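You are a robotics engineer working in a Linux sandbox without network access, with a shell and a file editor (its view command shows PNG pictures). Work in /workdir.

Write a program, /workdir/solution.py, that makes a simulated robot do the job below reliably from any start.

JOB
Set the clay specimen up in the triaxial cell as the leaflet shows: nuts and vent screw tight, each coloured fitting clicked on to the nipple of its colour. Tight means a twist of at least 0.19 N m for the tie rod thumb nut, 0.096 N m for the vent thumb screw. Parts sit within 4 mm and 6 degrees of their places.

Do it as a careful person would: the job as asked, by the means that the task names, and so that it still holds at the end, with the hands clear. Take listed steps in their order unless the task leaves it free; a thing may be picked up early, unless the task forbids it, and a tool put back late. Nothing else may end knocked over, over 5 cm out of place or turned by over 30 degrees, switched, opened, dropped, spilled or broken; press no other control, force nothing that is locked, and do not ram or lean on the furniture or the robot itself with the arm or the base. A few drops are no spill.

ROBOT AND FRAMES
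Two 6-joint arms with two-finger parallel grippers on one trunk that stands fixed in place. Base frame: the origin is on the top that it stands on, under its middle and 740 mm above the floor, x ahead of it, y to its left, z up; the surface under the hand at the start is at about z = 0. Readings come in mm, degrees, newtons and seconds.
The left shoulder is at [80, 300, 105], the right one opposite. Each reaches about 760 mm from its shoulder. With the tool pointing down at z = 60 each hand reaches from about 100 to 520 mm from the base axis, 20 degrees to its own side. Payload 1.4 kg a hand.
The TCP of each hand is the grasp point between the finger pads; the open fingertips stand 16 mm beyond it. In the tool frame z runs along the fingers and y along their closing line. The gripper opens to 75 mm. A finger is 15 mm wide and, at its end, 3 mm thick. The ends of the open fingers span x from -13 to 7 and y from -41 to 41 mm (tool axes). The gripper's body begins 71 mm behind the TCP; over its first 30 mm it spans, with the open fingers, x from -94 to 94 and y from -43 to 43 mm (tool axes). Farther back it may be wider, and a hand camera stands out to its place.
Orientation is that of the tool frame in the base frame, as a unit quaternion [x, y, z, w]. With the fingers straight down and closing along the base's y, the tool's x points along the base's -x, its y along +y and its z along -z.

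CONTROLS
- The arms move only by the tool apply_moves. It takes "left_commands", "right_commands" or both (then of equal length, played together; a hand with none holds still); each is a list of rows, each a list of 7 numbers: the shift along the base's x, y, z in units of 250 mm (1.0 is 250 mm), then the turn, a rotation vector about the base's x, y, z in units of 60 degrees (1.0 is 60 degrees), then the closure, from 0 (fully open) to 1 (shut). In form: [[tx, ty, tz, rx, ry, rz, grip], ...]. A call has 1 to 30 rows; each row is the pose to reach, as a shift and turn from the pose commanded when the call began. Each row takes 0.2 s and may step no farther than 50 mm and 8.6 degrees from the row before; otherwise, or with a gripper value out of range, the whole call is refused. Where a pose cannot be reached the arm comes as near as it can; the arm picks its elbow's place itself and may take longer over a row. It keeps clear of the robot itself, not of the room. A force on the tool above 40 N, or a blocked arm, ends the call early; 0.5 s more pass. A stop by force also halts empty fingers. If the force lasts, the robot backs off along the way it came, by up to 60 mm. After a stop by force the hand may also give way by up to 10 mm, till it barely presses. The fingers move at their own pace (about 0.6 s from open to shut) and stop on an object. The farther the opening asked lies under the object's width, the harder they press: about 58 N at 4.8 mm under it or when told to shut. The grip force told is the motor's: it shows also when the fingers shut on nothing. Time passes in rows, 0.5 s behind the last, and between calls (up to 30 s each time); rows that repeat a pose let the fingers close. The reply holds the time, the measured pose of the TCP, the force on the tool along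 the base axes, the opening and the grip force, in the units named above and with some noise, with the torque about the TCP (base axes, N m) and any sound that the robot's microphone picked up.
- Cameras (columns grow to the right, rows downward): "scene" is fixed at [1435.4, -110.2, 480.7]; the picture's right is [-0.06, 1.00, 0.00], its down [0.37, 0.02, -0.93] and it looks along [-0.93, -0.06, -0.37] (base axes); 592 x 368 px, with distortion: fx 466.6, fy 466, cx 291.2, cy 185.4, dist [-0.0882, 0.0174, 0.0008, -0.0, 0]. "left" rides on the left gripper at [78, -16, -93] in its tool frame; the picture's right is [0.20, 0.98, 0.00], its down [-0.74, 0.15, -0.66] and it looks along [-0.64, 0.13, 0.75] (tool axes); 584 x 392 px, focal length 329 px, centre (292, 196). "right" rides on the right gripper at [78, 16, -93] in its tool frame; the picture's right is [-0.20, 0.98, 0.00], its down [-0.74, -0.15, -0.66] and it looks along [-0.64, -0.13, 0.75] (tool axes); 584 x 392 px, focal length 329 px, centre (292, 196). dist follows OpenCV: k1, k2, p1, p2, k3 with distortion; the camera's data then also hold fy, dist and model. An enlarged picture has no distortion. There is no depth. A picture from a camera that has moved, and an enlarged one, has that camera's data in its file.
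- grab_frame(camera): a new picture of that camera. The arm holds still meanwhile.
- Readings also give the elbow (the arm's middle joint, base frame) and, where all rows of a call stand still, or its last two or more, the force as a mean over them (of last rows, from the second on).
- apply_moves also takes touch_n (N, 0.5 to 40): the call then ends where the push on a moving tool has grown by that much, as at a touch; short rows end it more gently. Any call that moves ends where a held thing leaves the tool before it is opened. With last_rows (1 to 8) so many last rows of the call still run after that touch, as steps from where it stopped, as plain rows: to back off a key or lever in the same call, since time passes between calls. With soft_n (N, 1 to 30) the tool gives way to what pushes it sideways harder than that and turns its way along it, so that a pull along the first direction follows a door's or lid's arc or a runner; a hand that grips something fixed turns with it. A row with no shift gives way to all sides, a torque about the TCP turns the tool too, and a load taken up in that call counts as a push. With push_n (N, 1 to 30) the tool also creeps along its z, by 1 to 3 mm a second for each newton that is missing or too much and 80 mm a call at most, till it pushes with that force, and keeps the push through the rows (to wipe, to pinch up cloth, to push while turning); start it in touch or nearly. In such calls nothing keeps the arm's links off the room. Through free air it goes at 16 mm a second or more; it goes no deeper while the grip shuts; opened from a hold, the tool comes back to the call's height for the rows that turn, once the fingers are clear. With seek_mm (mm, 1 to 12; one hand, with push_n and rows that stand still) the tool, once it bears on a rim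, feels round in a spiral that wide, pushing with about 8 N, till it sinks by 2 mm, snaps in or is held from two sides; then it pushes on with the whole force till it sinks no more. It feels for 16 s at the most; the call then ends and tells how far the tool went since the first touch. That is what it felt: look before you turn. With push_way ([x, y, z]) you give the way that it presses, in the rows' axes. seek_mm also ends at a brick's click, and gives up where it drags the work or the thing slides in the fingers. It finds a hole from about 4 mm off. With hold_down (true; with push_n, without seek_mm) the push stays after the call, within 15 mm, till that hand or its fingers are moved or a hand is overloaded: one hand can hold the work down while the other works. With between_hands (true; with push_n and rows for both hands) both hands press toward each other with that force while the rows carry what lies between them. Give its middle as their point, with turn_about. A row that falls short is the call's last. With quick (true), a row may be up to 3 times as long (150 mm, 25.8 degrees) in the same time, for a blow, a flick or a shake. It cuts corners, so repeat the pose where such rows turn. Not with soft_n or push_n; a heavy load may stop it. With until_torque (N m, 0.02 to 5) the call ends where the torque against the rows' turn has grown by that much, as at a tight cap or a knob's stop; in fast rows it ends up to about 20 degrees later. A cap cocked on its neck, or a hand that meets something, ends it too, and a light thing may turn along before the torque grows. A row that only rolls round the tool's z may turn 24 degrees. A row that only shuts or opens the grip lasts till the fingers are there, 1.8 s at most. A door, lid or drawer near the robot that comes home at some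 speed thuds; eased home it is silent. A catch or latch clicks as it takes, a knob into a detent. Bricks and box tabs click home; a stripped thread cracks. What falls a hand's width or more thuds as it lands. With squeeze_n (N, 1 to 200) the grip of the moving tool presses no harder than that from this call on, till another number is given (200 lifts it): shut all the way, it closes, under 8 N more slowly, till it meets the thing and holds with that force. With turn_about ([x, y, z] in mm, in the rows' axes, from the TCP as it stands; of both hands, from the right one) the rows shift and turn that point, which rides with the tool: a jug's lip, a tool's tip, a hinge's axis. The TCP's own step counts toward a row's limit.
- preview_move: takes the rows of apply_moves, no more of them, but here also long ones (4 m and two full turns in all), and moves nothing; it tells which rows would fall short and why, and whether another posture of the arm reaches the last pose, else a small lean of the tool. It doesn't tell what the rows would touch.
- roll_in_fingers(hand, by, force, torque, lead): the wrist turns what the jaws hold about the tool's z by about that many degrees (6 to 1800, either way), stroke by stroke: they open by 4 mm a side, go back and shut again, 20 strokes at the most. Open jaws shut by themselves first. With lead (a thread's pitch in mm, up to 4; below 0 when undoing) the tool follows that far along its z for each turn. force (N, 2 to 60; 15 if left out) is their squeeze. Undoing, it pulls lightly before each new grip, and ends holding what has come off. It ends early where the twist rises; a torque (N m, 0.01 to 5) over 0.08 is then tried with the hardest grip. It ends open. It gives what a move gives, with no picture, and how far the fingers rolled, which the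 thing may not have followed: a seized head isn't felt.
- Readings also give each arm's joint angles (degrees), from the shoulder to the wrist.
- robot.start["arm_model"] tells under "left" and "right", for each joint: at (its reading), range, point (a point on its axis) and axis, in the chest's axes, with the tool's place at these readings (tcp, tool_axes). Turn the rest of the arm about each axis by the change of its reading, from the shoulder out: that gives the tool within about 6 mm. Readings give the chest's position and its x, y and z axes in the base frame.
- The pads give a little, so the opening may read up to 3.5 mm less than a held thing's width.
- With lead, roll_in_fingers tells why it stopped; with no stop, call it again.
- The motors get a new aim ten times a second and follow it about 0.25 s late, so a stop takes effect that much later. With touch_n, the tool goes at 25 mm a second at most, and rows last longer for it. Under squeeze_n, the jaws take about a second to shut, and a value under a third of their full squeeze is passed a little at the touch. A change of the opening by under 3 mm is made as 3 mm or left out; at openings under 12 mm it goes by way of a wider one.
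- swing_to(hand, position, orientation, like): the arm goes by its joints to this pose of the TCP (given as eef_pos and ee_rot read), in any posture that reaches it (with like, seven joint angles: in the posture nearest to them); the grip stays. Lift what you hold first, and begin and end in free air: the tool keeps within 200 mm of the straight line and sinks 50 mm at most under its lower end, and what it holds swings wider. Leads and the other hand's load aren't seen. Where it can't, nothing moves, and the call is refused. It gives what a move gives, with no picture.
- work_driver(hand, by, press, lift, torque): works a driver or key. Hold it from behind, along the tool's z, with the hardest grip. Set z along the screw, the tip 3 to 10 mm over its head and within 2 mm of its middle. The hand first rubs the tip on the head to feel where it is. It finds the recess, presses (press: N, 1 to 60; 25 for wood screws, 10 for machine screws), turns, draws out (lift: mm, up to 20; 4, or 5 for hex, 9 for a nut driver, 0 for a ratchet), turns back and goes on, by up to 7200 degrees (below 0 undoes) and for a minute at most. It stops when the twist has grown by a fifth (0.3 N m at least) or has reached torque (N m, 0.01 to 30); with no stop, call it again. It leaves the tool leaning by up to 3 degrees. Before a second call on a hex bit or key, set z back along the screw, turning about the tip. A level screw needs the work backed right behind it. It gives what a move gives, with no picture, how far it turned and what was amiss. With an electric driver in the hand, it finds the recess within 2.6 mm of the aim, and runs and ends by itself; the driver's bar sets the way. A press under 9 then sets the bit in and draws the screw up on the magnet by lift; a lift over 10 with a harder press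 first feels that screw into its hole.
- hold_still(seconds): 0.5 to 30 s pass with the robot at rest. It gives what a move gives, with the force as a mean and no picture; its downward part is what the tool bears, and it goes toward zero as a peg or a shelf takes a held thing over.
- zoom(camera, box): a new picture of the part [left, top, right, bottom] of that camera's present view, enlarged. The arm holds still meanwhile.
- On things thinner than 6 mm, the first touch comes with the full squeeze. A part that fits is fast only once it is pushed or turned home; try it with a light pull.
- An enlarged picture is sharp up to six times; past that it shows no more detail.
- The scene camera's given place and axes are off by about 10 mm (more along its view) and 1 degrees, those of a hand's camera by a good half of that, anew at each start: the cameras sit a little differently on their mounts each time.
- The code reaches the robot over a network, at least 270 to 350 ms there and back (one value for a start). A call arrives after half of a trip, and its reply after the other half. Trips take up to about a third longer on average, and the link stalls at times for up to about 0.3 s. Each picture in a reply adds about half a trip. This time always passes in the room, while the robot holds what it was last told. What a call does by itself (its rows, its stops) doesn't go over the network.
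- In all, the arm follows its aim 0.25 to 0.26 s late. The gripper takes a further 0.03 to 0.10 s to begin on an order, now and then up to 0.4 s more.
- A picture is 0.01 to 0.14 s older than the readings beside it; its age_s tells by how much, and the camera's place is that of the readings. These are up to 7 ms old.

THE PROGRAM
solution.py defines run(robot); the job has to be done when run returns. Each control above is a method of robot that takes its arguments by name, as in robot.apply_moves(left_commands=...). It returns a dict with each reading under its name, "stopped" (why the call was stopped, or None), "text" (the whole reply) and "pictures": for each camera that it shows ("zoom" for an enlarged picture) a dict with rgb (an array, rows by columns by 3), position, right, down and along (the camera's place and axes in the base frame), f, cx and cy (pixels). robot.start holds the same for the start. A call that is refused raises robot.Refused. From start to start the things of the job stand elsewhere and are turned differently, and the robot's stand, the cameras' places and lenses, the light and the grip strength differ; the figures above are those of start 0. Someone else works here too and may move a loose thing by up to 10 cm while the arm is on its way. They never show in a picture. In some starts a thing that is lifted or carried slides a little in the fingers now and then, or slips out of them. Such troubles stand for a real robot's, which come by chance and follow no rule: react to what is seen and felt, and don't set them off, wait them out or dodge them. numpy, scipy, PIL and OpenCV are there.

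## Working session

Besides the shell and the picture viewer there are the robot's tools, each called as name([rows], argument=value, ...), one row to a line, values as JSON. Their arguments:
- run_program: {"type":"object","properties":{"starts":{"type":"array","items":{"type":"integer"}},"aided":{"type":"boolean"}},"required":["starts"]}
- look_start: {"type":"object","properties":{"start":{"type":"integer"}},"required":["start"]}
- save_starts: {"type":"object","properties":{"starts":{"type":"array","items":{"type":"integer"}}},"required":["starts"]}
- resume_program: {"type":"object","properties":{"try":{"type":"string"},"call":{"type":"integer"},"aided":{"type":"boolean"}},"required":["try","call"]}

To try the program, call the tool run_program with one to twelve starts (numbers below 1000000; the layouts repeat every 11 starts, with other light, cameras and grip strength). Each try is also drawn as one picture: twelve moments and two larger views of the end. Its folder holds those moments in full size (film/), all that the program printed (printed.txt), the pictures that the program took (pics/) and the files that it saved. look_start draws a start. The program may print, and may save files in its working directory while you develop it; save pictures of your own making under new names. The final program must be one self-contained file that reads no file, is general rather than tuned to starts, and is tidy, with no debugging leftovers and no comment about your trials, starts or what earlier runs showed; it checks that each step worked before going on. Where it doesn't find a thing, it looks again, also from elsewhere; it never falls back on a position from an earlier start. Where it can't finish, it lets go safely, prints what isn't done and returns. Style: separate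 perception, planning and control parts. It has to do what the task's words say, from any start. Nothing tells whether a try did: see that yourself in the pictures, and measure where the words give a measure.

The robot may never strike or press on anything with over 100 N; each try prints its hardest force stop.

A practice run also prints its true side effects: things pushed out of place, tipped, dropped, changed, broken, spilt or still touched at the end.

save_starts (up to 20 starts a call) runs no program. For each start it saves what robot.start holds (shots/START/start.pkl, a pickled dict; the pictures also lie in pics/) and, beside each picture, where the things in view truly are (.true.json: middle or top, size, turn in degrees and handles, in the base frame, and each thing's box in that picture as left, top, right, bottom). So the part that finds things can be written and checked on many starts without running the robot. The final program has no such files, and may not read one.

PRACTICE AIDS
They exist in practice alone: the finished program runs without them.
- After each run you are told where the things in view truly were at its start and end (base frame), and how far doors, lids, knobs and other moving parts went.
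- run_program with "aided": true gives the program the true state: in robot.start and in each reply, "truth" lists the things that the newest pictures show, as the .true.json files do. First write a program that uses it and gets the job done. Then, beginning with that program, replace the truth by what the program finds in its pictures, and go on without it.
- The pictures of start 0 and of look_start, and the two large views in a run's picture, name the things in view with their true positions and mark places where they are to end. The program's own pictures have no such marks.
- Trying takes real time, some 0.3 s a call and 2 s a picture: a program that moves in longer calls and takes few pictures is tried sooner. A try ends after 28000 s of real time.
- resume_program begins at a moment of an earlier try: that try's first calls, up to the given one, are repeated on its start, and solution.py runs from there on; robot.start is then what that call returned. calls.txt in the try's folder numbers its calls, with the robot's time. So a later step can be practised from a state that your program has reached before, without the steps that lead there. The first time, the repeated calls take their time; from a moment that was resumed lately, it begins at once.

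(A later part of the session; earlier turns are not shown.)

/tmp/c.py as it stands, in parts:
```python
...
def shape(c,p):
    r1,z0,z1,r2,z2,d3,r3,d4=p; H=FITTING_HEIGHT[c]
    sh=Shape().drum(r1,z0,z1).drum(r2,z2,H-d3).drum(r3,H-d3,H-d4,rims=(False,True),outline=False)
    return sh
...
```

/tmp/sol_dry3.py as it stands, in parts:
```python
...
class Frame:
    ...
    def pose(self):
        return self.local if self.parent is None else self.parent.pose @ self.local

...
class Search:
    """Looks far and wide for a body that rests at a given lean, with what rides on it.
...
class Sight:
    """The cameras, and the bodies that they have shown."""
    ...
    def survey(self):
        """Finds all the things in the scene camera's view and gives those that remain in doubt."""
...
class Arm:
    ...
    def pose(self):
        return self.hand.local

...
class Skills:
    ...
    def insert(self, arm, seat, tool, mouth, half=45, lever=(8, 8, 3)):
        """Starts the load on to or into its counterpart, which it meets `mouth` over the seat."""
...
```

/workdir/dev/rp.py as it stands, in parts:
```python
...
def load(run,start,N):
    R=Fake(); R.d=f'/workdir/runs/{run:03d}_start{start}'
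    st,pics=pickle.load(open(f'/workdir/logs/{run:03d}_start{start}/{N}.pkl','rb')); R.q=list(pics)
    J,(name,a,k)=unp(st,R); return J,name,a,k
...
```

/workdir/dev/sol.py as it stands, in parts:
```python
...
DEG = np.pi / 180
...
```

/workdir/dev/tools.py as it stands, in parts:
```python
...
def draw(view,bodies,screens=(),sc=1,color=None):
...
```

```bash
cd /workdir; for s in 352 353 354 355 356 357 358 359 360 361 362; do echo "== $s"; grep -E '!!!|## end|Traceback|left the tool|thud' logs/065_start$s/log.txt | cut -c1-170 | uniq | head -12; done; cat /tmp/d3a.txt | cut -c1-200 | head -70
```

```text
== 352
  call636 t918 stopped in row 11 (right hand): the held thing left the tool
  !!! the head slipped out of the fingers set_head>install>put_head>start_on>bring>fetch>pick>line>follow>play>pause>feel_load 
  call960 t1413 stopped in row 6 (right hand): the held thing left the tool
  !!! the nut slipped out of the fingers start_nut>install>put_screw>start_on>bring>fetch>pick>line>follow>play>pause>feel_load 
## end t2295 c1436 real3112 cpu159
== 353
  !!! a finger is not seen where it should be find_parts>calibrate>insist 
## end t214 c99 real434 cpu137
== 354
  !!! a pose was out of reach find_parts>calibrate>travel>follow>play 
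  call381 t598 heard: thud, thud | stopped in row 7 (right hand): the held thing left the tool
  !!! the specimen slipped out of the fingers pile>install>put_on_pile>stack>go>travel>follow>play>pause>feel_load 
  !!! a pose was out of reach pile>install>put_on_pile>bring>fetch>find_again>travel>follow>play 
  !!! the specimen is not to be seen anywhere pile>install>put_on_pile>bring>fetch>find_again 
## end t1045 c726 real1322 cpu257
== 355
  !!! the washer does not go on set_washer>install>put_washer>start_on>insert 
## end t2775 c1659 real4048 cpu158
== 356
  !!! the vent screw does not go on start_vent>install>put_screw>start_on>insert 
  !!! the vent screw is not on its seat start_vent>install 
## end t3273 c1921 real5172 cpu193
== 357
  !!! the specimen does not go down on its seat pile>install>put_on_pile>stack>lower>bear_down 
## end t2357 c1451 real3182 cpu168
== 358
  !!! the red is not to be seen anywhere find_parts>find_again 
  !!! there is no free way for the left arm find_parts>calibrate>travel>stand_aside>travel 
  !!! the red is not to be seen anywhere find_parts>find_again 
  !!! there is no free way for the left arm find_parts>calibrate>travel>stand_aside>travel 
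## end t540 c316 real776 cpu271
== 359
  !!! a pose was out of reach tighten_nuts>tighten_all>tighten>straddle>go>travel>follow>play 
## end t2333 c1445 real3065 cpu159
== 360
  !!! the red is caught on its way down connect>insert>check_free -0.6,10.5,6.6 -0.3,9.7,8.4 0.5,8.7,8.6 16.4,2.8,5.5
  !!! the cell is not seen where it should be connect>insert>insist -0.9,-0.3,3.4 -0.6,-0.3,4.8 -0.7,-0.3,4.6
  !!! the chamber slipped out of the fingers park>stand>lower>line>follow>play>feel_load 
## end t2648 c1607 real3712 cpu193
== 361
## end t2443 c1388 real3436 cpu160
== 362
  call213 t340 stopped in row 13 (right hand): the held thing left the tool
  !!! the specimen slipped out of the fingers park>stand>go>travel>follow>play>pause>feel_load 
  !!! the specimen could not be gripped park>fetch 
## end t625 c480 real839 cpu119
== layout 0
  specimen aside: 5s DROP 90 [ 568. -179.    0.] h33 NONE NONE 0.38 az33 t30 @[ 311. -216.] ->az107 HANDY 0.28 az107 t-32.0 @[255. 160.] ->az-6 !there is no free way for the right arm ->az-6  
  ding pad aside: 8s DROP 90 [ 683. -199.    8.] h142 NONE NONE NONE aside HANDY NONE NONE NONE aside HANDY NONE NONE NONE aside HANDY NONE NONE NONE aside HANDY !the pad could not be gripped FAILED
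  the lower disc: 6s DROP 0 [ 588. -236.    0.] h0 NONE NONE NONE NONE aside HANDY NONE NONE NONE aside HANDY NONE NONE NONE aside HANDY !the disc could not be gripped 0.72 az12 t49 NONE 0.72 
  the upper disc: 11s NONE NONE NONE NONE aside HANDY NONE NONE NONE aside HANDY NONE NONE NONE aside HANDY !the disc could not be gripped NONE NONE NONE NONE aside HANDY NONE NONE NONE aside  FAILED
Traceback (most recent call last):
  File "/workdir/dev/dry3.py", line 44, in <module>
    J.left.load=J.right.load=None; S['on']=False; J.carry_out(step,*args)
                                                  ~~~~~~~~~~~^^^^^^^^^^^^
  File "/workdir/dev/sol.py", line 2616, in carry_out
    return step(*arguments)
  File "/workdir/dev/sol.py", line 2786, in pile_disc
    self.pile('disc', height)
    ~~~~~~~~~^^^^^^^^^^^^^^^^
  File "/workdir/dev/sol.py", line 2790, in pile
    self.install(name, seat, self.put_on_pile)
    ~~~~~~~~~~~~^^^^^^^^^^^^^^^^^^^^^^^^^^^^^^
  File "/workdir/dev/sol.py", line 2654, in install
    body = next(filter(on_seat, self.sight.bodies), None) or put(name, seat)
                                                             ~~~^^^^^^^^^^^^
  File "/workdir/dev/sol.py", line 2793, in put_on_pile
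    self.bring(self.right, name, seat)
    ~~~~~~~~~~^^^^^^^^^^^^^^^^^^^^^^^^
  File "/workdir/dev/sol.py", line 2643, in bring
    self.fetch(arm, body, lambda: self.plan.grip(arm, body, [seat]))
    ~~~~~~~~~~^^^^^^^^^^^^^^^^^^^^^^^^^^^^^^^^^^^^^^^^^^^^^^^^^^^^^^
  File "/workdir/dev/sol.py", line 2294, in fetch
    raise Trouble(f'the {body.name} could not be gripped')
sol.Trouble: the disc could not be gripped
```

```bash
cd /workdir; cat src/d_sight.py; cut -c1-220 logs/065_start353/log.txt | head -30
```

```text
# =====================================================================================
# Perception: taking pictures and keeping the model of the scene in line with them
# =====================================================================================
TABLE_AREA = ((50, -700), (950, 350))
STANDING = spread((2.5, 2.5, 0.3), 0)
IN_FINGERS = spread((1.2, 0.4, 2), (1.5, 3.5, 1.5))


class Sight:
    """The cameras, and the bodies that they have shown."""

    def __init__(self, robot):
        self.robot, self.bodies = robot, []
        self.lens = robot.start['pictures']
        self.camera = Frame(camera_pose(self.lens['scene']))

    def enlarged(self, camera, frame, point, half):
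        """A picture of what lies within about `half` millimetres of a point."""
        lens, seen = self.lens[camera], frame.pose.inverse()(point)
        size, slope = np.array(lens['rgb'].shape[1::-1]), seen[:2] / seen[2]
        middle = slope * (1 + lens.get('dist', [0])[0] * slope @ slope) * lens['f'] + (lens['cx'], lens['cy'])
        reach = size * np.clip(lens['f'] * half / seen[2] / size[0], 1 / 14, 0.499)
        middle = np.clip(middle, reach, size - reach)
        return self.robot.zoom(camera=camera, box=[*(middle - reach), *(middle + reach)])['pictures']['zoom']

    def scene_view(self, point, half, screens=()):
        return View(self.enlarged('scene', self.camera, point, half), Frame(self.camera.pose), screens)

    def hand_view(self, arm, point=None, half=None, screens=()):
        picture = (self.robot.grab_frame(camera=arm.side)['pictures'][arm.side] if point is None
                   else self.enlarged(arm.side, arm.camera, point, half))
        return View(picture, arm.camera, [*arm.fingers, *screens])

    def panorama(self):
        """The scene camera's view, put together from enlarged pictures."""
        height, width = self.lens['scene']['rgb'].shape[:2]
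        boxes = [np.multiply((x, y, x + 1 / 3, y + 1 / 3), (width, height) * 2)
                 for y in (0.163, 0.435, 0.666) for x in (0, 0.222, 0.444, 0.666)]
        tiles = [self.robot.zoom(camera='scene', box=box.tolist())['pictures']['zoom'] for box in boxes]
        return self.with_table(View(stitch(tiles), self.camera))

    def with_table(self, view):
        """Gives a view the table's colour, against which the other colours are judged."""
        points = grid(np.arange(60, 800, 18), np.arange(-420, 250, 18), 0)
        points = points[(points[:, 0] > 300) & (points[:, 1] < 100) | bool(self.bodies)]
        view.table = view.commonest(points[view.sees(points, self.bodies)])
        return view

    def survey(self):
        """Finds all the things in the scene camera's view and gives those that remain in doubt."""
        view, given, doubtful = self.panorama(), self.camera.local, []
        for name, rise in (('head', 15), ('specimen', 8), ('base', 8), ('leaflet', 0), ('rest', 3), ('tray', 3),
                           ('yellow', 0), ('red', 0), ('blue', 0), ('chamber', 0)):
            body = Body(name, SHAPES[name], Pose())
            family = [body] + [Body(part, SHAPES[part], Pose(None, at), body) for part, at in CARRIED.get(name, ())]
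            if Search([view], family, self.bodies).run(*TABLE_AREA, rise) < FOUND:
                doubtful.append(body)
            self.bodies += family
            if rise:
                self.level(view, given, doubtful)
        for body in doubtful[:]:
            family = body.family(self.bodies)
            if Search([view], family, [other for other in self.bodies if other not in family]).run(*TABLE_AREA, 2) > FOUND:
                doubtful.remove(body)
        self.centre_on_trunk(view)
        self.level(view, given, doubtful)
        return doubtful

    def centre_on_trunk(self, view):
        """Finds the foot of the robot's trunk and shifts the scene so that it is at the origin."""
        trunk, found = Body('trunk', SHAPES['trunk'], Pose()), []
        for side in range(-48, 49, 12):
            trunk.place(Pose(None, (0, side, 0)))
            fit = Fit([(view, [trunk])], {trunk: spread((15, 15, 0), 0)}, self.bodies)
            found.append((fit.scan(trunk, spread((15, 6, 0), 0)).refine().support()[0], trunk.pose))
        trunk.place(max(found, key=lambda pair: pair[0])[1])
        self.bodies.append(trunk)
        for frame in [self.camera] + [body for body in self.bodies if body.parent is None]:
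            frame.local = frame.local.shifted(-trunk.pose.pos)

    def level(self, view, given, doubtful):
        """Fits the scene camera's place and the things' places so that they all stand on the table."""
        roots = [body for body in self.bodies if body.parent is None and body.name != 'trunk']
        found = {frame: frame.local for frame in (self.camera, *roots)}
        self.camera.local = given
        for body in roots:
            body.local = upright(body.pose.pos * (1, 1, 0), body.pose.yaw)
        sure = [body for body in self.bodies if body.name != 'leaflet' and body.chain()[-1] not in doubtful]
        free = {body: spread((80, 80, 0.05), (0, 0, 8 * body.shape.turns)) for body in roots}
        fit = Fit([(view, sure)], {self.camera: spread((10, 10, 16), 0.8), **free}, self.bodies)
        for frame, local in found.items():
            frame.local = local
        fit.refine((3, 2))

    @staticmethod
    def learn_mount(arm, views):
        """Finds from the fingers how the hand's camera sits on its mount; tells whether they fitted."""
        given, found = camera_mount(arm.side), []
        for seed, along in enumerate((0, 12, -12, 24, -24, 6, -6, 18, -18, 32, -32)):
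            arm.camera.local = given
            fit = Fit([(view, arm.fingers) for view in views], {arm.camera: spread((5, 5, 11), 0.7)})
            arm.camera.local = given @ Pose(None, (0, 0, along))
            fit.scan(arm.camera, spread(5 + seed / 3, 0.7), 1000, seed).refine((8, 5, 3, 2, 2))
            found.append((fit.support()[0], arm.camera.local))
            if found[-1][0] > 0.85:
                break
        support, arm.camera.local = max(found, key=lambda pair: pair[0])
        return support > 0.58

    def learn_arm(self, arm, shots):
        """Finds the arm's errors from the things seen, and gives the number of shots that fitted.

        A shot is a view with the joints' readings and their play.
        """
        things, fitted = [body for body in self.bodies if body.name != 'leaflet'], 0
        now = arm.joints, arm.slack
        for view, arm.joints, arm.slack in shots:
            for seed in range(4):
                arm.forget()
                doubt = 1.5 * arm.model.doubt(arm.joints, arm.factors) + spread(1.5, 0.3)
                fit = Fit([(view, things)], {arm.hand: 9 * doubt}, self.bodies)
                if fit.scan(arm.hand, doubt, 1500, seed).refine((8, 5, 3, 2, 2)).support()[0] > 0.68:
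                    arm.model.learn(arm.joints, arm.factors, arm.pose, fit.information - fit.stiffness)
                    fitted += 1
                    break
        arm.joints, arm.slack = now
        arm.forget()
        return fitted

    def near(self, point, reach):
        return [body for body in self.bodies if body.name not in ('leaflet', 'trunk')
                and norm(body.middle - point) < body.shape.extent + reach]

    @staticmethod
    def best_fit(sights, free, scans, screens, judge):
        """Fits, and scans wider and wider until the judge finds enough of the edges."""
        start, best = {frame: frame.local for frame in free}, (-1.0, None, None)
        for seed, widen in enumerate((1, 3, 8)):
            for frame, local in start.items():
                frame.local = local
            fit = Fit(sights, {frame: doubt * (widen if frame in scans else 1) for frame, doubt in free.items()}, screens)
            for frame in scans:
                fit.scan(frame, free[frame] * widen, 1200, seed)
            merit = judge(fit.refine((6, 4, 3, 2, 2))) - 0.04 * seed
            best = max(best, (merit, fit, {frame: frame.local for frame in free}), key=lambda tried: tried[0])
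            if best[0] > 0.62:
                break
        merit, fit, found = best
        for frame, local in (found if merit > 0.4 else start).items():
            frame.local = local
        return merit

    def in_hand(self, arm):
        """Corrects the load's place in the fingers. Glass does not show well enough against the room for that."""
        if arm.load.shape.opaque:
            view = self.hand_view(arm, arm.load.middle, 1.5 * arm.load.shape.extent + 8)
            self.track(arm, view, (2, 2, 4, 7, 10), self.near(arm.load.middle, 120))

    @staticmethod
    def track(arm, view, slides, screens):
        """Fits the load in a view of its own hand's camera, trying slides of about these lengths.

        Lines of the room can pass for a small part's edges, so a slide is believed only where it fits
        clearly better, and most readily one that goes down.
        """
        start, found = arm.grasp.local, [(0.4, arm.grasp.local)]
        for seed, slide in enumerate((0, *slides)):
            arm.grasp.local = start
            doubt = IN_FINGERS + spread((slide / 5, 0, slide), (0, slide, 0))
            fit = Fit([(view, [arm.load])], {arm.grasp: doubt}, screens)
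            if slide:
                fit.scan(arm.grasp, doubt, 1200, seed)
            share = fit.refine((6, 4, 3, 2, 2)).support()[0]
            across, _, up, _, pitch, _ = fit.drift()
            unlikely = 0.02 * abs(across) + 0.035 * max(up, 0) + 0.025 * np.sqrt(max(-up, 0)) + 0.4 * abs(pitch)
            if abs(up) < 2 + 2 * slide:
                found.append((share - unlikely, arm.grasp.local))
            if max(merit for merit, _ in found) > 0.9 - 0.075 * min(seed, 2):
                break
        arm.grasp.local = max(found, key=lambda pair: pair[0])[1]

    def look(self, arm, point, half, target=None, doubt=STANDING, eye=None):
        """Corrects the hand's frame, its load and the things near a point; tells whether they fitted.

        `doubt` is that of the target's place. `eye` is the other arm, if its camera sees the point too.
        """
        arm.forget()
        things, hand = self.near(point, 1.3 * half), [arm.palm]
        close, scene = self.hand_view(arm, point, half), self.scene_view(point, max(1.5 * half, 105), hand)
        sights = [(close, things), (scene, things + arm.fingers)]
        free = {arm.hand: arm.model.doubt(arm.joints, arm.factors) + spread(2.5, 0.3), scene.frame: spread(0.5, 0.03)}
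        if eye:
            sights.append((self.hand_view(eye, point, max(1.3 * half, 105), hand), things + arm.fingers))
            free[eye.hand] = spread(0.5, 0.06)
        for root in {body.chain()[-1] for body in things} - {arm.hand}:
            free[root] = level_spread(root, (0.8, 0.8, 0), 0.4)
        scans = [arm.hand]
        if arm.load:
            free[arm.grasp] = spread((1.2, 0.25, 1.2), (0.9, 2.9, 0.9))
            if not arm.load.shape.opaque:
                scans.append(arm.grasp)
            elif close.shows(arm.load.middle):
                self.track(arm, close, (1.5,), things)
        if target:
            free[target] = doubt
            scans.append(target)
        main, height = close if close.shows(point) else scene, arm.pose.pos[2]

        def judge(fit):
            if abs(arm.pose.pos[2] - height) > 8:
                return 0.0
            if target:
                share, count = fit.support(target, main)
                return share * min(1, count / 20)
            return min(fit.support(view=main)[0], fit.support(arm.load)[0] + 0.1 if arm.load else 1)

        merit = self.best_fit(sights, free, scans, self.bodies, judge)
        for mover in filter(None, (arm, eye)):
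            mover.believe()
        return merit > 0.5

    def place_hand(self, arm, without=()):
        """Corrects the hand's frame by all that its camera shows, and gives that view."""
        arm.forget()
        view = self.hand_view(arm)
        things = [body for body in self.bodies if body.name != 'leaflet' and body not in without]
        doubt = arm.model.doubt(arm.joints, arm.factors) + spread(2.5, 0.3)
        self.best_fit([(view, things)], {arm.hand: doubt}, [arm.hand], things, lambda fit: fit.support()[0])
        arm.believe()
        return view

    def search(self, arm, body, reach, arms):
        """Looks for a body within `reach` of where it was, or else all over the table; tells whether it is found."""
        family, parent, before = body.family(self.bodies), body.parent, body.pose
        others = [other for other in self.bodies if other not in family]
        area = (before.pos[:2] - reach, before.pos[:2] + reach) if reach else TABLE_AREA
        views = [self.with_table(self.place_hand(arm, family)), self.panorama()]
        views[1].screens = [part for each in arms for part in (each.palm, *each.fingers, *each.links)]
        others += [Body('arm foot', SHAPES['arm foot'], Pose(None, arm_root(each.side) * (1, 1, 0))) for each in arms]
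        views = [view for view in views if view.table is not None]
        hints = [pose for pose in (before, body.home.pose) if pose.lean < 5 * DEG and pose.pos[2] > 3]
        body.attach(None)
        found = [(Search(views, family, others, lean).run(*area, hints=() if lean else hints) - 0.03 * bool(lean), body.pose)
                 for lean in (0, *LEANS.get(body.name, ()))]
        merit, pose = max(found, key=lambda pair: pair[0])
        body.lost = merit <= FOUND
        body.place(before if body.lost else pose)
        if body.footprint[2] > 3:
            gaps = {other: other.shape.gap(other.pose.inverse()([body.footprint]), 12)
                    for other in others if other.name in FLAT_TOP}
            body.attach(min(gaps, key=gaps.get) if min(gaps.values()) < 12 else parent)
        return not body.lost
## find_parts() try0 t0 c0 real0
  survey#1 c12  [] 24s doubtful ['leaflet', 'red'] head specimen base yellow red blue chamber
  at r[225.5 -60.6 190.5] miss[-0.5  0.7  0.7] c15 w75.0 
  at r[ 320.5 -263.   179.9] miss[-0.2 -0.5  0.2] c18 w75.0 
  at r[ 286.5 -200.7  211. ] miss[ 1.9 -1.4 -3.1] c21 w75.0 
  at r[ 254.3 -120.9  219.6] miss[-0.4 -1.5 -1.4] c24 w75.0 
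  at r[ 212.6 -103.3  178.7] miss[-0.1 -1.1  1.7] c27 w75.0 
  at r[ 225.8 -135.4  191.3] miss[-0.7  1.   1.6] c30 w75.0 
  mount True [-0.8  0.  -3.4][ 0.3  0.1 -0.2]
  learnt 6 elbow 53
  at r[ 351.3 -297.5  293.7] miss[ 1.2  2.5 -1.3] c33 w75.0 
  mount False [0. 0. 0.][-0.  0.  0.]
  !!! a finger is not seen where it should be find_parts>calibrate>insist 
## find_parts() try1 t68 c33 real120
  survey#2 c45  [] 22s doubtful ['leaflet'] head specimen base yellow red blue chamber
  mount False [0. 0. 0.][ 0.  0. -0.]
  !!! a finger is not seen where it should be find_parts>calibrate>insist 
## find_parts() try2 t68 c45 real197
  survey#3 c57  [] 21s doubtful ['leaflet'] head specimen base yellow red blue chamber
  mount False [0. 0. 0.][ 0.  0. -0.]
  !!! a finger is not seen where it should be find_parts>calibrate>insist 
## find_parts() try3 t68 c57 real242
  survey#4 c69  [] 21s doubtful ['leaflet'] head specimen base yellow red blue chamber
  mount False [0. 0. 0.][ 0.  0. -0.]
  !!! a finger is not seen where it should be find_parts>calibrate>insist 
## find_parts() try4 t68 c69 real287
  survey#5 c81  [] 22s doubtful ['leaflet'] head specimen base yellow red blue chamber
  mount False [0. 0. 0.][ 0.  0. -0.]
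  !!! a finger is not seen where it should be find_parts>calibrate>insist 
## find_parts() try5 t68 c81 real349
```

```bash
cd /workdir; cat src/d_fit.py; cat dev/rp.py
```

```text
# =====================================================================================
# Perception: fitting the models' edges to pictures
# =====================================================================================
PIXEL_OFFSET, PIXEL_NOISE, PIXEL_BIAS = 0.5, 0.4, 0.2
EDGE_ERROR = 0.12  # millimetres by which a model's edge may be off
TONES = np.array([(1, 0, 1 / 3), (-1, -1, 1 / 3), (0, 1, 1 / 3)])  # from logarithms of red, green and blue to COLOURS
FOUND = 0.48       # the merit from which a search is believed


class View:
    """A picture without distortion and the frame (right, down, along) of its camera."""

    def __init__(self, picture, frame, screens=(), table=None):
        self.rgb = np.asarray(picture['rgb'])
        self.focal = float(picture['f'])
        self.centre = np.array([picture['cx'], picture['cy']], float) - PIXEL_OFFSET
        self.size = np.array(self.rgb.shape[1::-1])
        self.frame = frame
        self.smooth = cv2.GaussianBlur(self.rgb.astype(np.float32), (0, 0), 0.7)
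        self.screens, self.table = list(screens), table
        self.maps = {}

    def project(self, points):
        seen = self.frame.pose.inverse()(points)
        return seen[..., :2] / np.maximum(seen[..., 2:], 1e-3) * self.focal + self.centre

    def scale(self, point):
        """Pixels to the millimetre at a point."""
        return self.focal / max(self.frame.pose.inverse()(point)[2], 20)

    def on_level(self, pixel, height):
        """The point at a given height that a pixel shows."""
        pose = self.frame.pose
        ray = pose.rot @ np.r_[(np.asarray(pixel) - self.centre) / self.focal, 1]
        return pose.pos + ray * (height - pose.pos[2]) / ray[2]

    def sample(self, pixels):
        pixels = pixels.astype(np.float32)
        return cv2.remap(self.smooth, pixels[..., 0], pixels[..., 1], cv2.INTER_LINEAR,
                         borderMode=cv2.BORDER_REPLICATE)

    def shows(self, points, border=0):
        pixels = self.project(points)
        ahead = (points - self.frame.pose.pos) @ self.frame.pose.axis > 20
        return ahead & ((pixels >= border) & (pixels <= self.size - 1 - border)).all(axis=-1)

    def sees(self, points, screens, own=None):
        """Which points neither these bodies nor the robot hide."""
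        eye, seen = self.frame.pose.pos, np.ones(len(points), bool)
        ways = (points - eye) / np.linalg.norm(points - eye, axis=1, keepdims=True)
        for screen in {*screens, *self.screens}:
            back = screen.pose.inverse()
            middle = screen.pose(screen.shape.middle) - eye
            near = seen & (middle @ middle - (ways @ middle) ** 2 < (screen.shape.extent + 3) ** 2)
            if near.any():
                grow = 2.0 if screen in self.screens and screen is not own else -0.25
                seen[near] = ~screen.shape.hides(back(eye), back(points[near]), grow)
        return seen

    def commonest(self, points):
        """The colour that most of these points have, or None if they are out of view."""
        if not self.shows(points).any():
            return None
        colours = self.sample(self.project(points[self.shows(points)])[None])[0]
        tones = np.log(colours + 8) @ TONES / (1, 1, 6)
        alike = np.linalg.norm(tones - tones[:, None], axis=2) < 0.045
        return np.median(colours[alike[alike.sum(axis=1).argmax()]], axis=0)

    def likeness(self, colour, points):
        """How well (0 to 1) the picture has a named colour at each point."""
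        wanted = np.array(COLOURS[colour], float)
        hue, strength = unit(wanted[:2] + 1e-6), norm(wanted[:2])
        axes = np.array([(*hue, 0), (hue[1], -hue[0], 0), (0, 0, 1)]).T / (
            (0.05, 0.04, 0.2) + strength * np.array((0.3, 0.14, 0.3)))
        column, row, inside = self.cells(self.size, self.project(points))
        miss = (np.log((self.smooth[row, column] + 8) / (self.table + 8)) @ TONES - wanted) @ axes
        return np.exp(-(miss ** 2).sum(axis=-1) / 2) * inside

    @cached_property
    def slants(self):
        """For eight directions, how clearly an edge runs that way at each pixel."""
        image = cv2.GaussianBlur(self.smooth, (0, 0), 0.7)
        across, down = (cv2.Sobel(image, cv2.CV_32F, *order) / 8 for order in ((1, 0), (0, 1)))
        xx, yy, xy = (across ** 2).sum(axis=2), (down ** 2).sum(axis=2), (across * down).sum(axis=2)
        steep = np.sqrt(xx + yy) + 1e-3
        clear = np.clip((steep - 1) / (steep + 4), 0, 1)
        return [(clear * ((xx * np.sin(a) ** 2 + yy * np.cos(a) ** 2 - xy * np.sin(2 * a)) / steep ** 2) ** 4)
                .astype(np.float16) for a in np.arange(8, dtype=np.float32) * np.pi / 8]

    def edge_map(self, blur):
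        """The slants, blurred, as far as they stand out from their surroundings."""
        blur = 1.5 ** max(0, round(np.log(max(blur, 1e-3)) / np.log(1.5)))
        if blur not in self.maps:
            shrink, layers = min(1, 2.25 / blur), []
            width = 2 * int((4 * blur + 3) * shrink) + 1
            for slant in self.slants:
                small = cv2.resize(slant.astype(np.float32), None, fx=shrink, fy=shrink, interpolation=cv2.INTER_AREA)
                near = cv2.GaussianBlur(small, (0, 0), blur * shrink)
                layers.append(((near - cv2.blur(near, (width, width))) * max(1, blur / 2)).astype(np.float16))
            self.maps[blur] = np.stack(layers)
        return self.maps[blur]

    def on_edges(self, pixels, ahead, blur):
        """How clearly an edge runs from each pixel towards the one just ahead of it."""
        along = ahead - pixels
        slant = np.rint(np.arctan2(along[..., 1], along[..., 0]) * 8 / np.pi).astype(int) % 8
        layers = self.edge_map(blur)
        column, row, inside = self.cells(layers.shape[:0:-1], pixels)
        return layers[slant, row, column].astype(np.float32) * inside

    def cells(self, size, pixels):
        """The pixels' columns and rows in a map of the picture of this size, and which lie within it."""
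        column, row = np.moveaxis(np.floor((np.clip(pixels, -9, 9999) + 0.5) * size / self.size).astype(np.int32), -1, 0)
        inside = (column >= 0) & (row >= 0) & (column < size[0]) & (row < size[1])
        return column * inside, row * inside, inside


def stitch(tiles):
    """One picture from enlarged ones of a camera that stands still."""
    focal = float(np.mean([tile['f'] for tile in tiles]))
    ends = [(np.array([(0, 0), tile['rgb'].shape[1::-1]]) - (tile['cx'], tile['cy'])) / tile['f'] for tile in tiles]
    low, high = focal * np.min(ends, axis=(0, 1)), focal * np.max(ends, axis=(0, 1))
    size, total = tuple((high - low).astype(int).tolist()), 1e-6
    for tile in tiles:
        scale = focal / tile['f']
        shift = -low - PIXEL_OFFSET - scale * (np.array([tile['cx'], tile['cy']]) - PIXEL_OFFSET)
        inward = np.outer(*(np.minimum(np.arange(n), np.arange(n)[::-1]) for n in tile['rgb'].shape[:2]))
        layers = np.dstack([tile['rgb'] * inward[..., None], inward]).astype(np.float32)
        total = total + cv2.warpAffine(layers, np.c_[scale * np.eye(2), shift], size)
    return dict(rgb=(total[..., :3] / total[..., 3:]).clip(0, 255).astype(np.uint8), f=focal, cx=-low[0], cy=-low[1])


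def camera_pose(picture):
    axes = np.array([picture['right'], picture['down'], picture['along']], float).T
    return Pose(Rotation.from_matrix(axes).as_matrix(), picture['position'])


class Edges:
    """The points on a body's edges that a view should show, and the edges found near them."""

    def __init__(self, view, body, screens, spacing=4.0):
        self.view, self.body = view, body
        eye, pose = view.frame.pose.pos, body.pose
        local, tangents, numbers = body.shape.edge_points(pose.inverse()(eye), view.focal, spacing)
        points = pose(local)
        pixels = view.project(points)
        along = (view.project(pose(local + 0.1 * tangents)) - pixels)
        length = np.linalg.norm(along, axis=1)
        keep = view.shows(points, 3) & (length > 1e-6)
        keep[keep] = view.sees(points[keep], [body, *screens], body)
        self.local, self.tangents = local[keep], tangents[keep]
        self.pixels, self.numbers = pixels[keep], numbers[keep]
        self.scale = view.scale(points[keep].mean(axis=0)) if keep.any() else 1.0
        self.along = along[keep] / length[keep, None]
        self.normals = self.along[:, ::-1] * (1, -1)
        self.reach = self.offsets = self.strength = None

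    def __len__(self):
        return len(self.local)

    def search(self, reach):
        """Finds the three best steps in colour across each edge point."""
        self.reach = reach
        steps = np.arange(-reach - 1.5, reach + 1.6, 0.5)
        across = self.pixels[:, None] + steps[None, :, None] * self.normals[:, None]
        profile = sum(self.view.sample(across + k * self.along[:, None]) for k in (-1.3, 0, 1.3)) / 3
        slope = np.linalg.norm(profile[:, 2:] - profile[:, :-2], axis=2)
        left, middle, right = slope[:, :-2], slope[:, 1:-1], slope[:, 2:]
        peaks = np.where((middle >= left) & (middle > right), middle, 0)
        place = steps[2:-2] + 0.25 * (left - right) / np.minimum(left - 2 * middle + right, -1e-6)
        best = np.argsort(-peaks, axis=1)[:, :3]
        self.strength = np.take_along_axis(peaks, best, 1)
        self.offsets = np.where(self.strength > 0, np.take_along_axis(place, best, 1), 99)

    def misfit(self, width):
        """Each point's distance from its likeliest edge, and the trust in that edge."""
        moved = ((self.view.project(self.body.pose(self.local)) - self.pixels) * self.normals).sum(axis=1)
        gaps = self.offsets - moved[:, None]
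        clear = np.clip((self.strength - 2.0) / 6.0, 0, 1)
        rank = np.sqrt(self.strength / np.maximum(self.strength.max(axis=1, keepdims=True), 1e-6))
        trust = clear * rank / (1 + (gaps / width) ** 2) ** 2
        pick = trust.argmax(axis=1)[:, None]
        return np.take_along_axis(gaps, pick, 1)[:, 0], np.take_along_axis(trust, pick, 1)[:, 0]

    def sense(self, frame):
        """1 if the body rides on the frame, -1 if the camera does, 0 if both or neither do."""
        return (frame in self.body.chain()) - (frame in self.view.frame.chain())

    def slopes(self, frame):
        """How the points move across their edges, in pixels, as a frame is nudged."""
        if not self.sense(frame):
            return 0.0
        return self.sense(frame) * pixel_slopes(self.view, self.body.pose(self.local), self.normals, frame.pose)

    def moved(self, frame, steps, local):
        """The pixels at which points of the body show after each of the frame's nudges."""
        points = (frame.pose.inverse() @ self.body.pose)(local)
        turns = Rotation.from_rotvec(steps[:, 3:]).as_matrix()
        if self.sense(frame) > 0:
            points = points @ turns.transpose(0, 2, 1) + steps[:, None, :3]
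        else:
            points = (points - steps[:, None, :3]) @ turns
        return self.view.project(frame.pose(points))

    def rate(self, frame, steps, blur):
        """For each nudge of the frame, how well the points then lie on edges, summed."""
        pixels = self.moved(frame, steps, self.local)
        return self.view.on_edges(pixels, self.moved(frame, steps, self.local + 0.1 * self.tangents), blur).sum(axis=1)


def pixel_slopes(view, points, normals, pose):
    camera = view.frame.pose
    seen = camera.inverse()(points)
    inward = -(normals * seen[:, :2]).sum(axis=1) / seen[:, 2]
    pull = (np.c_[normals, inward] * (view.focal / seen[:, 2:])) @ camera.rot.T
    return np.c_[pull @ pose.rot, np.cross(points - pose.pos, pull) @ pose.rot]


def spread(shift, turn):
    """A covariance from standard deviations in millimetres and degrees (0 holds an axis)."""
    sigma = np.r_[np.broadcast_to(shift, 3), np.broadcast_to(turn, 3) * DEG]
    return np.diag(np.maximum(sigma, 1e-6) ** 2)


def level_spread(body, shift, turn):
    """The covariance, in a body's own axes, of its place on a level top and of its turn about the vertical."""
    if not body.tipped:
        return spread(shift, (0, 0, turn * body.shape.turns))
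    back = np.kron(np.eye(2), body.pose.rot.T)
    return back @ (spread(shift, (0, 0, 3 * turn * (body.pose.lean < 150 * DEG))) + spread(0.1, 0.3)) @ back.T


class Fit:
    """Moves the free frames until the bodies' edges lie on the edges in the views.

    `sights` pairs each view with the bodies to look for in it. `free` gives for each frame
    that may move the covariance of its present pose. `screens` are things that may hide edges.
    """

    def __init__(self, sights, free, screens=()):
        self.sights, self.frames, self.screens = sights, list(free), list(screens)
        self.priors = [frame.local for frame in self.frames]
        self.stiffness = np.zeros((6 * len(free),) * 2)
        for i, covariance in enumerate(free.values()):
            self.stiffness[6 * i:6 * i + 6, 6 * i:6 * i + 6] = np.linalg.inv(covariance)
        self.information = self.stiffness
        self.edges = []

    def gather(self, spacing=4.0):
        found = [Edges(view, body, [*bodies, *self.screens], spacing)
                 for view, bodies in self.sights for body in bodies]
        self.edges = [edges for edges in found if len(edges)]

    def slopes(self, edges):
        rows = np.zeros((len(edges), 6 * len(self.frames)))
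        for i, frame in enumerate(self.frames):
            rows[:, 6 * i:6 * i + 6] = edges.slopes(frame)
        return rows

    def drift(self):
        return np.concatenate([prior.step_to(frame.local) for prior, frame in zip(self.priors, self.frames)])

    def apply(self, step):
        for i, frame in enumerate(self.frames):
            frame.local = frame.local.nudged(step[6 * i:6 * i + 6])

    def improve(self, share):
        information, pull = self.stiffness.copy(), -self.stiffness @ self.drift()
        for edges in self.edges:
            gaps, trust = edges.misfit(share * edges.reach)
            rows = self.slopes(edges)
            # Points on one edge share the model's error, so a long edge counts for less per point.
            crowd = np.bincount(edges.numbers, trust)[edges.numbers]
            shared = EDGE_ERROR * edges.scale
            weight = trust / (PIXEL_NOISE ** 2 + (shared ** 2 + PIXEL_BIAS ** 2) * crowd / 4)
            information += rows.T @ (rows * weight[:, None])
            pull += rows.T @ (weight * gaps)
        self.information = information
        self.apply(np.linalg.solve(information, pull))

    def refine(self, reaches=(6, 4, 2.5, 2)):
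        """Draws the edges in from the given distances in pixels, or more in a much enlarged view."""
        for reach in reaches:
            self.gather()
            for edges in self.edges:
                edges.search(reach * max(1, edges.scale / 4))
            for share in (0.9, 0.65, 0.5):
                self.improve(share)
        return self

    def scan(self, frame, covariance, tries=500, seed=0):
        """Moves a frame to the best of many poses drawn about its present one."""
        chance, root = np.random.default_rng(seed), np.linalg.cholesky(covariance)
        self.gather(spacing=9)
        movers = [edges for edges in self.edges if edges.sense(frame)]
        wander = [np.sqrt(((edges.slopes(frame) @ root) ** 2).sum(axis=1).mean()) for edges in movers]
        best, size = np.zeros((1, 6)), 1.0
        while movers and size * max(wander) > 1.0:
            draws = np.vstack([best, np.resize(best, (tries, 6)) + size * chance.normal(size=(tries, 6))])
            rates = sum(edges.rate(frame, draws @ root.T, size * far / 5) for edges, far in zip(movers, wander))
            best, size = draws[np.argsort(-rates)[:int(4 + 16 * size)]], size / 2
        frame.local = frame.local.nudged(root @ best[0])
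        return self

    def support(self, body=None, view=None):
        """The share of the expected edge points that were found, and their number."""
        hits = [edges.misfit(0.75 * edges.reach)[1] > 0.25 for edges in self.edges
                if body in (None, edges.body) and view in (None, edges.view)]
        hits = np.concatenate(hits) if hits else np.zeros(0)
        return float(hits.sum() / max(len(hits), 1)), int(hits.sum())


class Search:
    """Looks far and wide for a body that rests at a given lean, with what rides on it.

    Colours say where it may be; the edges decide between the likeliest places.
    """

    def __init__(self, views, family, others, lean=0):
        self.views, self.family, self.others, self.body = views, family, others, family[0]
        self.rest, self.turns = resting(self.body.shape, lean), bool(self.body.shape.blocks) or 0 < lean < 180
        self.patches, self.chance = {}, np.random.default_rng(0)
        for member in family:
            for colour, points in member.shape.patches:
                self.patches.setdefault(colour, []).extend((self.rest @ self.body.pose.inverse() @ member.pose)(points))

    @staticmethod
    def spots(points, places, yaws):
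        cos, sin, (x, y, z) = np.cos(yaws)[:, None], np.sin(yaws)[:, None], np.transpose(points)
        return np.stack([cos * x - sin * y, sin * x + cos * y, 0 * cos + z], axis=-1) + places[:, None, :3]

    def colours(self, view, places):
        """How well (0 to 1) all the colours fit at each place (x, y, z, yaw)."""
        rates = np.ones(len(places))
        for colour, points in self.patches.items():
            points = self.spots(points, places, places[:, 3])
            likeness = view.likeness(colour, points)
            likely = likeness > 0.15
            behind = 1.5 * points[likely] - 0.5 * view.frame.pose.pos
            alike = [other for other in self.others if colour in dict(other.shape.patches)]
            likeness[likely] *= view.sees(points[likely], self.others) * (0.4 + 0.6 * view.sees(behind, alike))
            rates *= (0.03 + likeness.mean(axis=1)) ** (1 / len(self.patches))
        return rates

    def outline(self, view, places, slack):
        """How well a round body's edges fit at each place, give or take `slack` millimetres."""
        ways, shape, rates = view.frame.pose.pos - places[:, :3], self.body.shape, np.zeros(len(places))
        far, high = np.median(np.hypot(ways[:, 0], ways[:, 1])), np.median(ways[:, 2])
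        facing = np.arctan2(ways[:, 1], ways[:, 0])
        yaws = places[:, 3] if self.turns else facing
        sides = np.rint(wrap(facing - yaws) / (20 * DEG)) * 20 * DEG
        for side in np.unique(sides):
            eye, these = self.rest.inverse()(far * heading(side) + high * UP), sides == side
            points, tangents, _ = shape.edge_points(eye, norm(eye), shape.extent / 5)
            shown = ~shape.hides(eye, points, -0.25)
            pixels, ahead = (view.project(self.spots(self.rest(local[shown]), places[these], yaws[these]))
                             for local in (points, points + 0.1 * tangents))
            rates[these] = view.on_edges(pixels, ahead, slack * view.focal / norm(eye) / 2).mean(axis=1)
        return rates

    def rate(self, places, slack=0.0):
        """How well the body fits at each place, in the view where it fits best."""
        rates = np.array([np.concatenate([self.colours(view, places[first:first + 5000])
                                          for first in range(0, len(places), 5000)]) for view in self.views])
        for view, rate in zip(self.views * (slack > 0 and not self.body.shape.turns), rates):
            likely = rate >= 0.4 * rate.max()
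            rate[~likely] = 0
            rate[likely] *= 0.05 + self.outline(view, places[likely], slack).clip(0)
        return rates.max(axis=0)

    def grounded(self, places):
        """The places with the height of the table, or of the highest flat top there."""
        places[:, 2] = 0
        for other in self.others:
            if other.name in FLAT_TOP:
                top = other.pose.pos[2] + FLAT_TOP[other.name]
                over = other.shape.distance(other.pose.inverse()(places[:, :3] * (1, 1, 0) + (top - 1) * UP)) < 0
                places[over, 2] = places[over, 2].clip(top)
        return places

    def candidates(self, low, high, count):
        size, lever = 15.0 if self.body.shape.turns else 5.0, 0.7 * self.body.shape.extent
        tries = int(np.clip(np.prod(np.subtract(high, low)) / size ** 2 * (12 if self.turns else 1.5), 3000, 50000))
        places = self.chance.uniform((*low, 0, 0), (*high, 0, 2 * np.pi * self.turns), (tries, 4))
        for share, kept in ((1, 20), (1, 12), (0.6, 6), (0.3, 3), (0.15, 1)):
            rates = self.rate(self.grounded(places), size * share + 1)
            places, best = places[np.argsort(-rates)[:3000]], []
            while len(places) and len(best) < kept * count:
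                best.append(places[0])
                away = np.c_[places[:, :2] - places[0, :2], wrap(places[:, 3] - places[0, 3]) * lever]
                places = places[np.linalg.norm(away, axis=1) > 8 + 1.5 * size]
            noise = self.chance.normal(size=(60 * len(best), 4)) * (size, size, 0, size / lever * self.turns)
            places = np.vstack([best, np.resize(best, noise.shape) + share * noise])
        return np.array(best)

    def merit(self, fit):
        pose = self.body.pose
        if any(other.shape.gap((other.pose.inverse() @ pose)(self.body.shape.skin), 0) < -7 for other in self.others
               if self.body.shape.opaque or other.shape.blocks):
            return 0.0
        place = pose @ self.rest.inverse()
        return fit.support()[0] * np.sqrt(self.rate(np.array([[*place.pos, place.yaw]]))[0])

    def verify(self, place, rise, reach=None):
        body, turns = self.body, self.turns
        reach = reach or max(10, body.shape.extent / 12)
        body.place(upright(place[:3], place[3]) @ self.rest)
        fit = Fit([(view, self.family) for view in self.views],
                  {body: level_spread(body, (50, 50, rise), 5 * turns)}, self.others)
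        fit.scan(body, level_spread(body, (reach, reach, 0), 3 * turns), 800)
        merit = self.merit(fit.refine((8, 6, 4, 3, 2) if rise > 2 else (5, 3, 2)))
        return merit, self.body.local

    def run(self, low, high, rise=0.0, hints=()):
        """Puts the body in the best place between two corners or in a hinted pose, and gives its merit (0 to 1).

        `rise` is how far from the table the cameras' errors may make it seem.
        """
        found = [(0.0, self.body.local)] + [self.verify((*hint.pos, hint.yaw), 0.5, 2) for hint in hints]
        for count in (6, 12, 16):
            places = self.candidates(low, high, count)
            rates = self.rate(places, 3)
            found += [self.verify(place, rise) for place in places[rates >= 0.5 * rates.max()]]
            merit, self.body.local = max(found, key=lambda pair: pair[0])
            if merit > FOUND:
                break
        if self.body.name == 'head':
            self.find_holes()
        return merit

    def find_holes(self):
        """Turns the head till its holes lie where its face is not blue."""
        poses = [upright(self.body.pose.pos, yaw * DEG) for yaw in range(360)]
        holes = np.vstack([pose(np.c_[[*RODS, VENT_HOLE], np.full(4, HEAD_THICK + 0.1)]) for pose in poses])
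        blue = sum(np.where(view.shows(holes) & view.sees(holes, [self.body, *self.others]),
                            view.likeness('blue', holes), 0.3) for view in self.views).reshape(-1, 4).sum(axis=1)
        self.body.place(poses[np.argmin(sum(np.roll(blue, k) for k in range(-3, 4)))])
"""offline replay of a logged look: job,res,views=replay(run,start,N)"""
import os; os.environ['OMP_NUM_THREADS']='1'
import sys,io; sys.path.insert(0,'/workdir/dev')
from tools import *
import sol
class Fake:
    class Refused(Exception): pass
    def __init__(s): s.q=[]
    def zoom(s,**k):
        n,p=s.q.pop(0)
        import glob
        fs=sorted(glob.glob(s.d+'/pics/*.png'),key=lambda f:int(os.path.basename(f).split('_')[0]))[3:]
        calls=[int(l.split()[0]) for l in open(s.d+'/calls.txt') if l.split()[-1] in('zoom','grab_frame')]
        if len(fs)!=len(calls): print('count mismatch',len(fs),len(calls))
        return {'pictures':{c:dict(d,rgb=cv2.imread(fs[calls.index(n)])[:,:,::-1].copy()) for c,d in p.items()}}
    grab_frame=zoom
def unp(b,R):
    class U(pickle.Unpickler):
        def persistent_load(s,i):
            if i[0]=='robot': return R
            if i[0]=='img': return np.zeros(i[1],np.uint8)
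            return getattr(sol,i[0])[i[1]]
    return U(io.BytesIO(b)).load()
def load(run,start,N):
    R=Fake(); R.d=f'/workdir/runs/{run:03d}_start{start}'
    st,pics=pickle.load(open(f'/workdir/logs/{run:03d}_start{start}/{N}.pkl','rb')); R.q=list(pics)
    J,(name,a,k)=unp(st,R); return J,name,a,k
def step(run,start,c):
    return unp(open(f'/workdir/logs/{run:03d}_start{start}/step{c}.pkl','rb').read(),Fake())[0]
LAST={}
_bf=Sight.best_fit
def bf(sights,free,*a):
    m=_bf(sights,free,*a); LAST.update(sights=sights,merit=m,free=free); return m
Sight.best_fit=staticmethod(bf)
def six(a,b): return f'{np.round(b.pos-a.pos,1)}{np.round(turn_of(b.rot@a.rot.T)/DEG,1)}'
def replay(run,start,N,show=True):
    J,name,a,k=load(run,start,N); arm=a[0]; h=arm.pose; g=arm.load and arm.held
    r=getattr(J.sight,name)(*a,**k)
    o=f'{start}#{N} {name} {LAST.get("merit",0):.2f} hand{six(h,arm.pose)}'
    if g: o+=f' grasp{np.round(arm.pose.rot@(arm.held.pos-g.pos),1)}{np.round(arm.pose.rot@turn_of(arm.held.rot@g.rot.T)/DEG,1)} net{np.round(turn_of(arm.held.rot@aim(0,0).T@aim(0,0))/DEG*0+arm.load.pose.lean,1)}'
    print(o)
    return J,[draw(v,b,J.sight.bodies) for v,b in LAST['sights']] if show else None
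```

```bash
cd /workdir; export OMP_NUM_THREADS=1; cat dev/tools.py | head -60; cat > dev/u1.py <<'EOF'
import sys; sys.path.insert(0,'/workdir/dev')
from rp import *
run,start,N=map(int,sys.argv[1:4])
J,name,a,k=load(run,start,N)
V=[]
pn=Sight.panorama
def pano(s):
    v=pn(s); V.append(v); return v
Sight.panorama=pano
rn=Search.run
def r(s,*a,**k):
    m=rn(s,*a,**k); print(s.body.name,round(m,2),s.body.pose.pos.round(),round(s.body.pose.yaw/DEG)); return m
Search.run=r
d=J.sight.survey(); print([b.name for b in d],V[0].table)
im=draw(V[0],J.sight.bodies,J.sight.bodies)
cv2.imwrite('v/a.png',im if im.shape[1]<1500 else cv2.resize(im,None,fx=1500/im.shape[1],fy=1500/im.shape[1]))
EOF
timeout 300 python3 dev/u1.py 65 353 1
```

```text
import sys; sys.path.insert(0,'/workdir/dev')
from sol import *
import pickle, json
np.set_printoptions(precision=2,suppress=True,linewidth=170)
def draw(view,bodies,screens=(),sc=1,color=None):
    im=cv2.resize(view.rgb[:,:,::-1].copy(),None,fx=sc,fy=sc,interpolation=cv2.INTER_CUBIC)
    for b in bodies:
        e=Edges(view,b,[*bodies,*screens],4)
        if not len(e): continue
        e.search(2); g,t=e.misfit(1.5)
        for p,k in zip(e.pixels,t):
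            p=((p+.5)*sc-.5).round().astype(int)
            cv2.circle(im,tuple(p.tolist()),1 if sc>1 else 0,color or ((255,0,255) if k>.25 else (0,0,255)),-1)
    return im
def sheet(name,ims,cols=3):
    h=max(i.shape[0] for i in ims); w=max(i.shape[1] for i in ims)
    M=np.zeros((h*((len(ims)+cols-1)//cols),w*cols,3),np.uint8)
    for k,i in enumerate(ims): M[k//cols*h:k//cols*h+i.shape[0],k%cols*w:k%cols*w+i.shape[1]]=i
    cv2.imwrite(f'/workdir/v/{name}.png',M)
def loadlog(run):
    import glob
    d=glob.glob(f'/workdir/runs/{run:03d}_*')[0]
    L=pickle.load(open(d+'/log.pkl','rb'))
    for l in L: l['pic']['rgb']=cv2.imread(f"{d}/{l['name']}.png")[:,:,::-1].copy()
    return {l['name']:l for l in L},d
def shift_search(view,bodies,reach,screens=(),blur=2.0):
    g=cv2.GaussianBlur(view.rgb.astype(np.float32),(0,0),1.0)
    gx,gy=cv2.Sobel(g,cv2.CV_32F,1,0)/8,cv2.Sobel(g,cv2.CV_32F,0,1)/8
    mag=np.sqrt((gx**2+gy**2).sum(2))
    maps=[]
    for k in range(8):
        a=k*np.pi/8; d=np.linalg.norm(gx*np.cos(a)+gy*np.sin(a),axis=2)
        m=(d/(mag+1e-3))**8*np.clip((mag-2)/10,0,1)
        m=cv2.GaussianBlur(m,(0,0),blur); m-=cv2.GaussianBlur(m,(0,0),4*blur)
        maps.append(np.pad(m,reach))
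    S=np.zeros((2*reach+1,)*2,np.float32)
    for b in bodies:
        e=Edges(view,b,[*bodies,*screens],5)
        for p,n in zip(e.pixels.round().astype(int),e.normals):
            S+=maps[int(round(np.arctan2(n[1],n[0])/np.pi*8))%8][p[1]:p[1]+2*reach+1,p[0]:p[0]+2*reach+1]
    i=np.unravel_index(S.argmax(),S.shape)
    return np.array([i[1]-reach,i[0]-reach]),S.max()
head 0.72 [ 668. -398.    2.] 168
specimen 0.85 [ 569. -164.   -1.] 0
base 0.6 [ 397. -133.    0.] 145
leaflet 0.31 [232. 294.   0.] 136
rest 0.84 [ 729. -180.    0.] 144
tray 0.67 [218.  -8.   1.] 153
yellow 0.48 [360.  85.   0.] 0
red 0.3 [ 342. -610.   -0.] 0
blue 0.82 [430.  95.   0.] 0
chamber 0.76 [ 500. -295.   -0.] 0
leaflet 0.32 [249. 277.   3.] 136
red 0.3 [ 341. -609.   -1.] 0
['leaflet', 'red'] [175.27 197.68 189.04]
```

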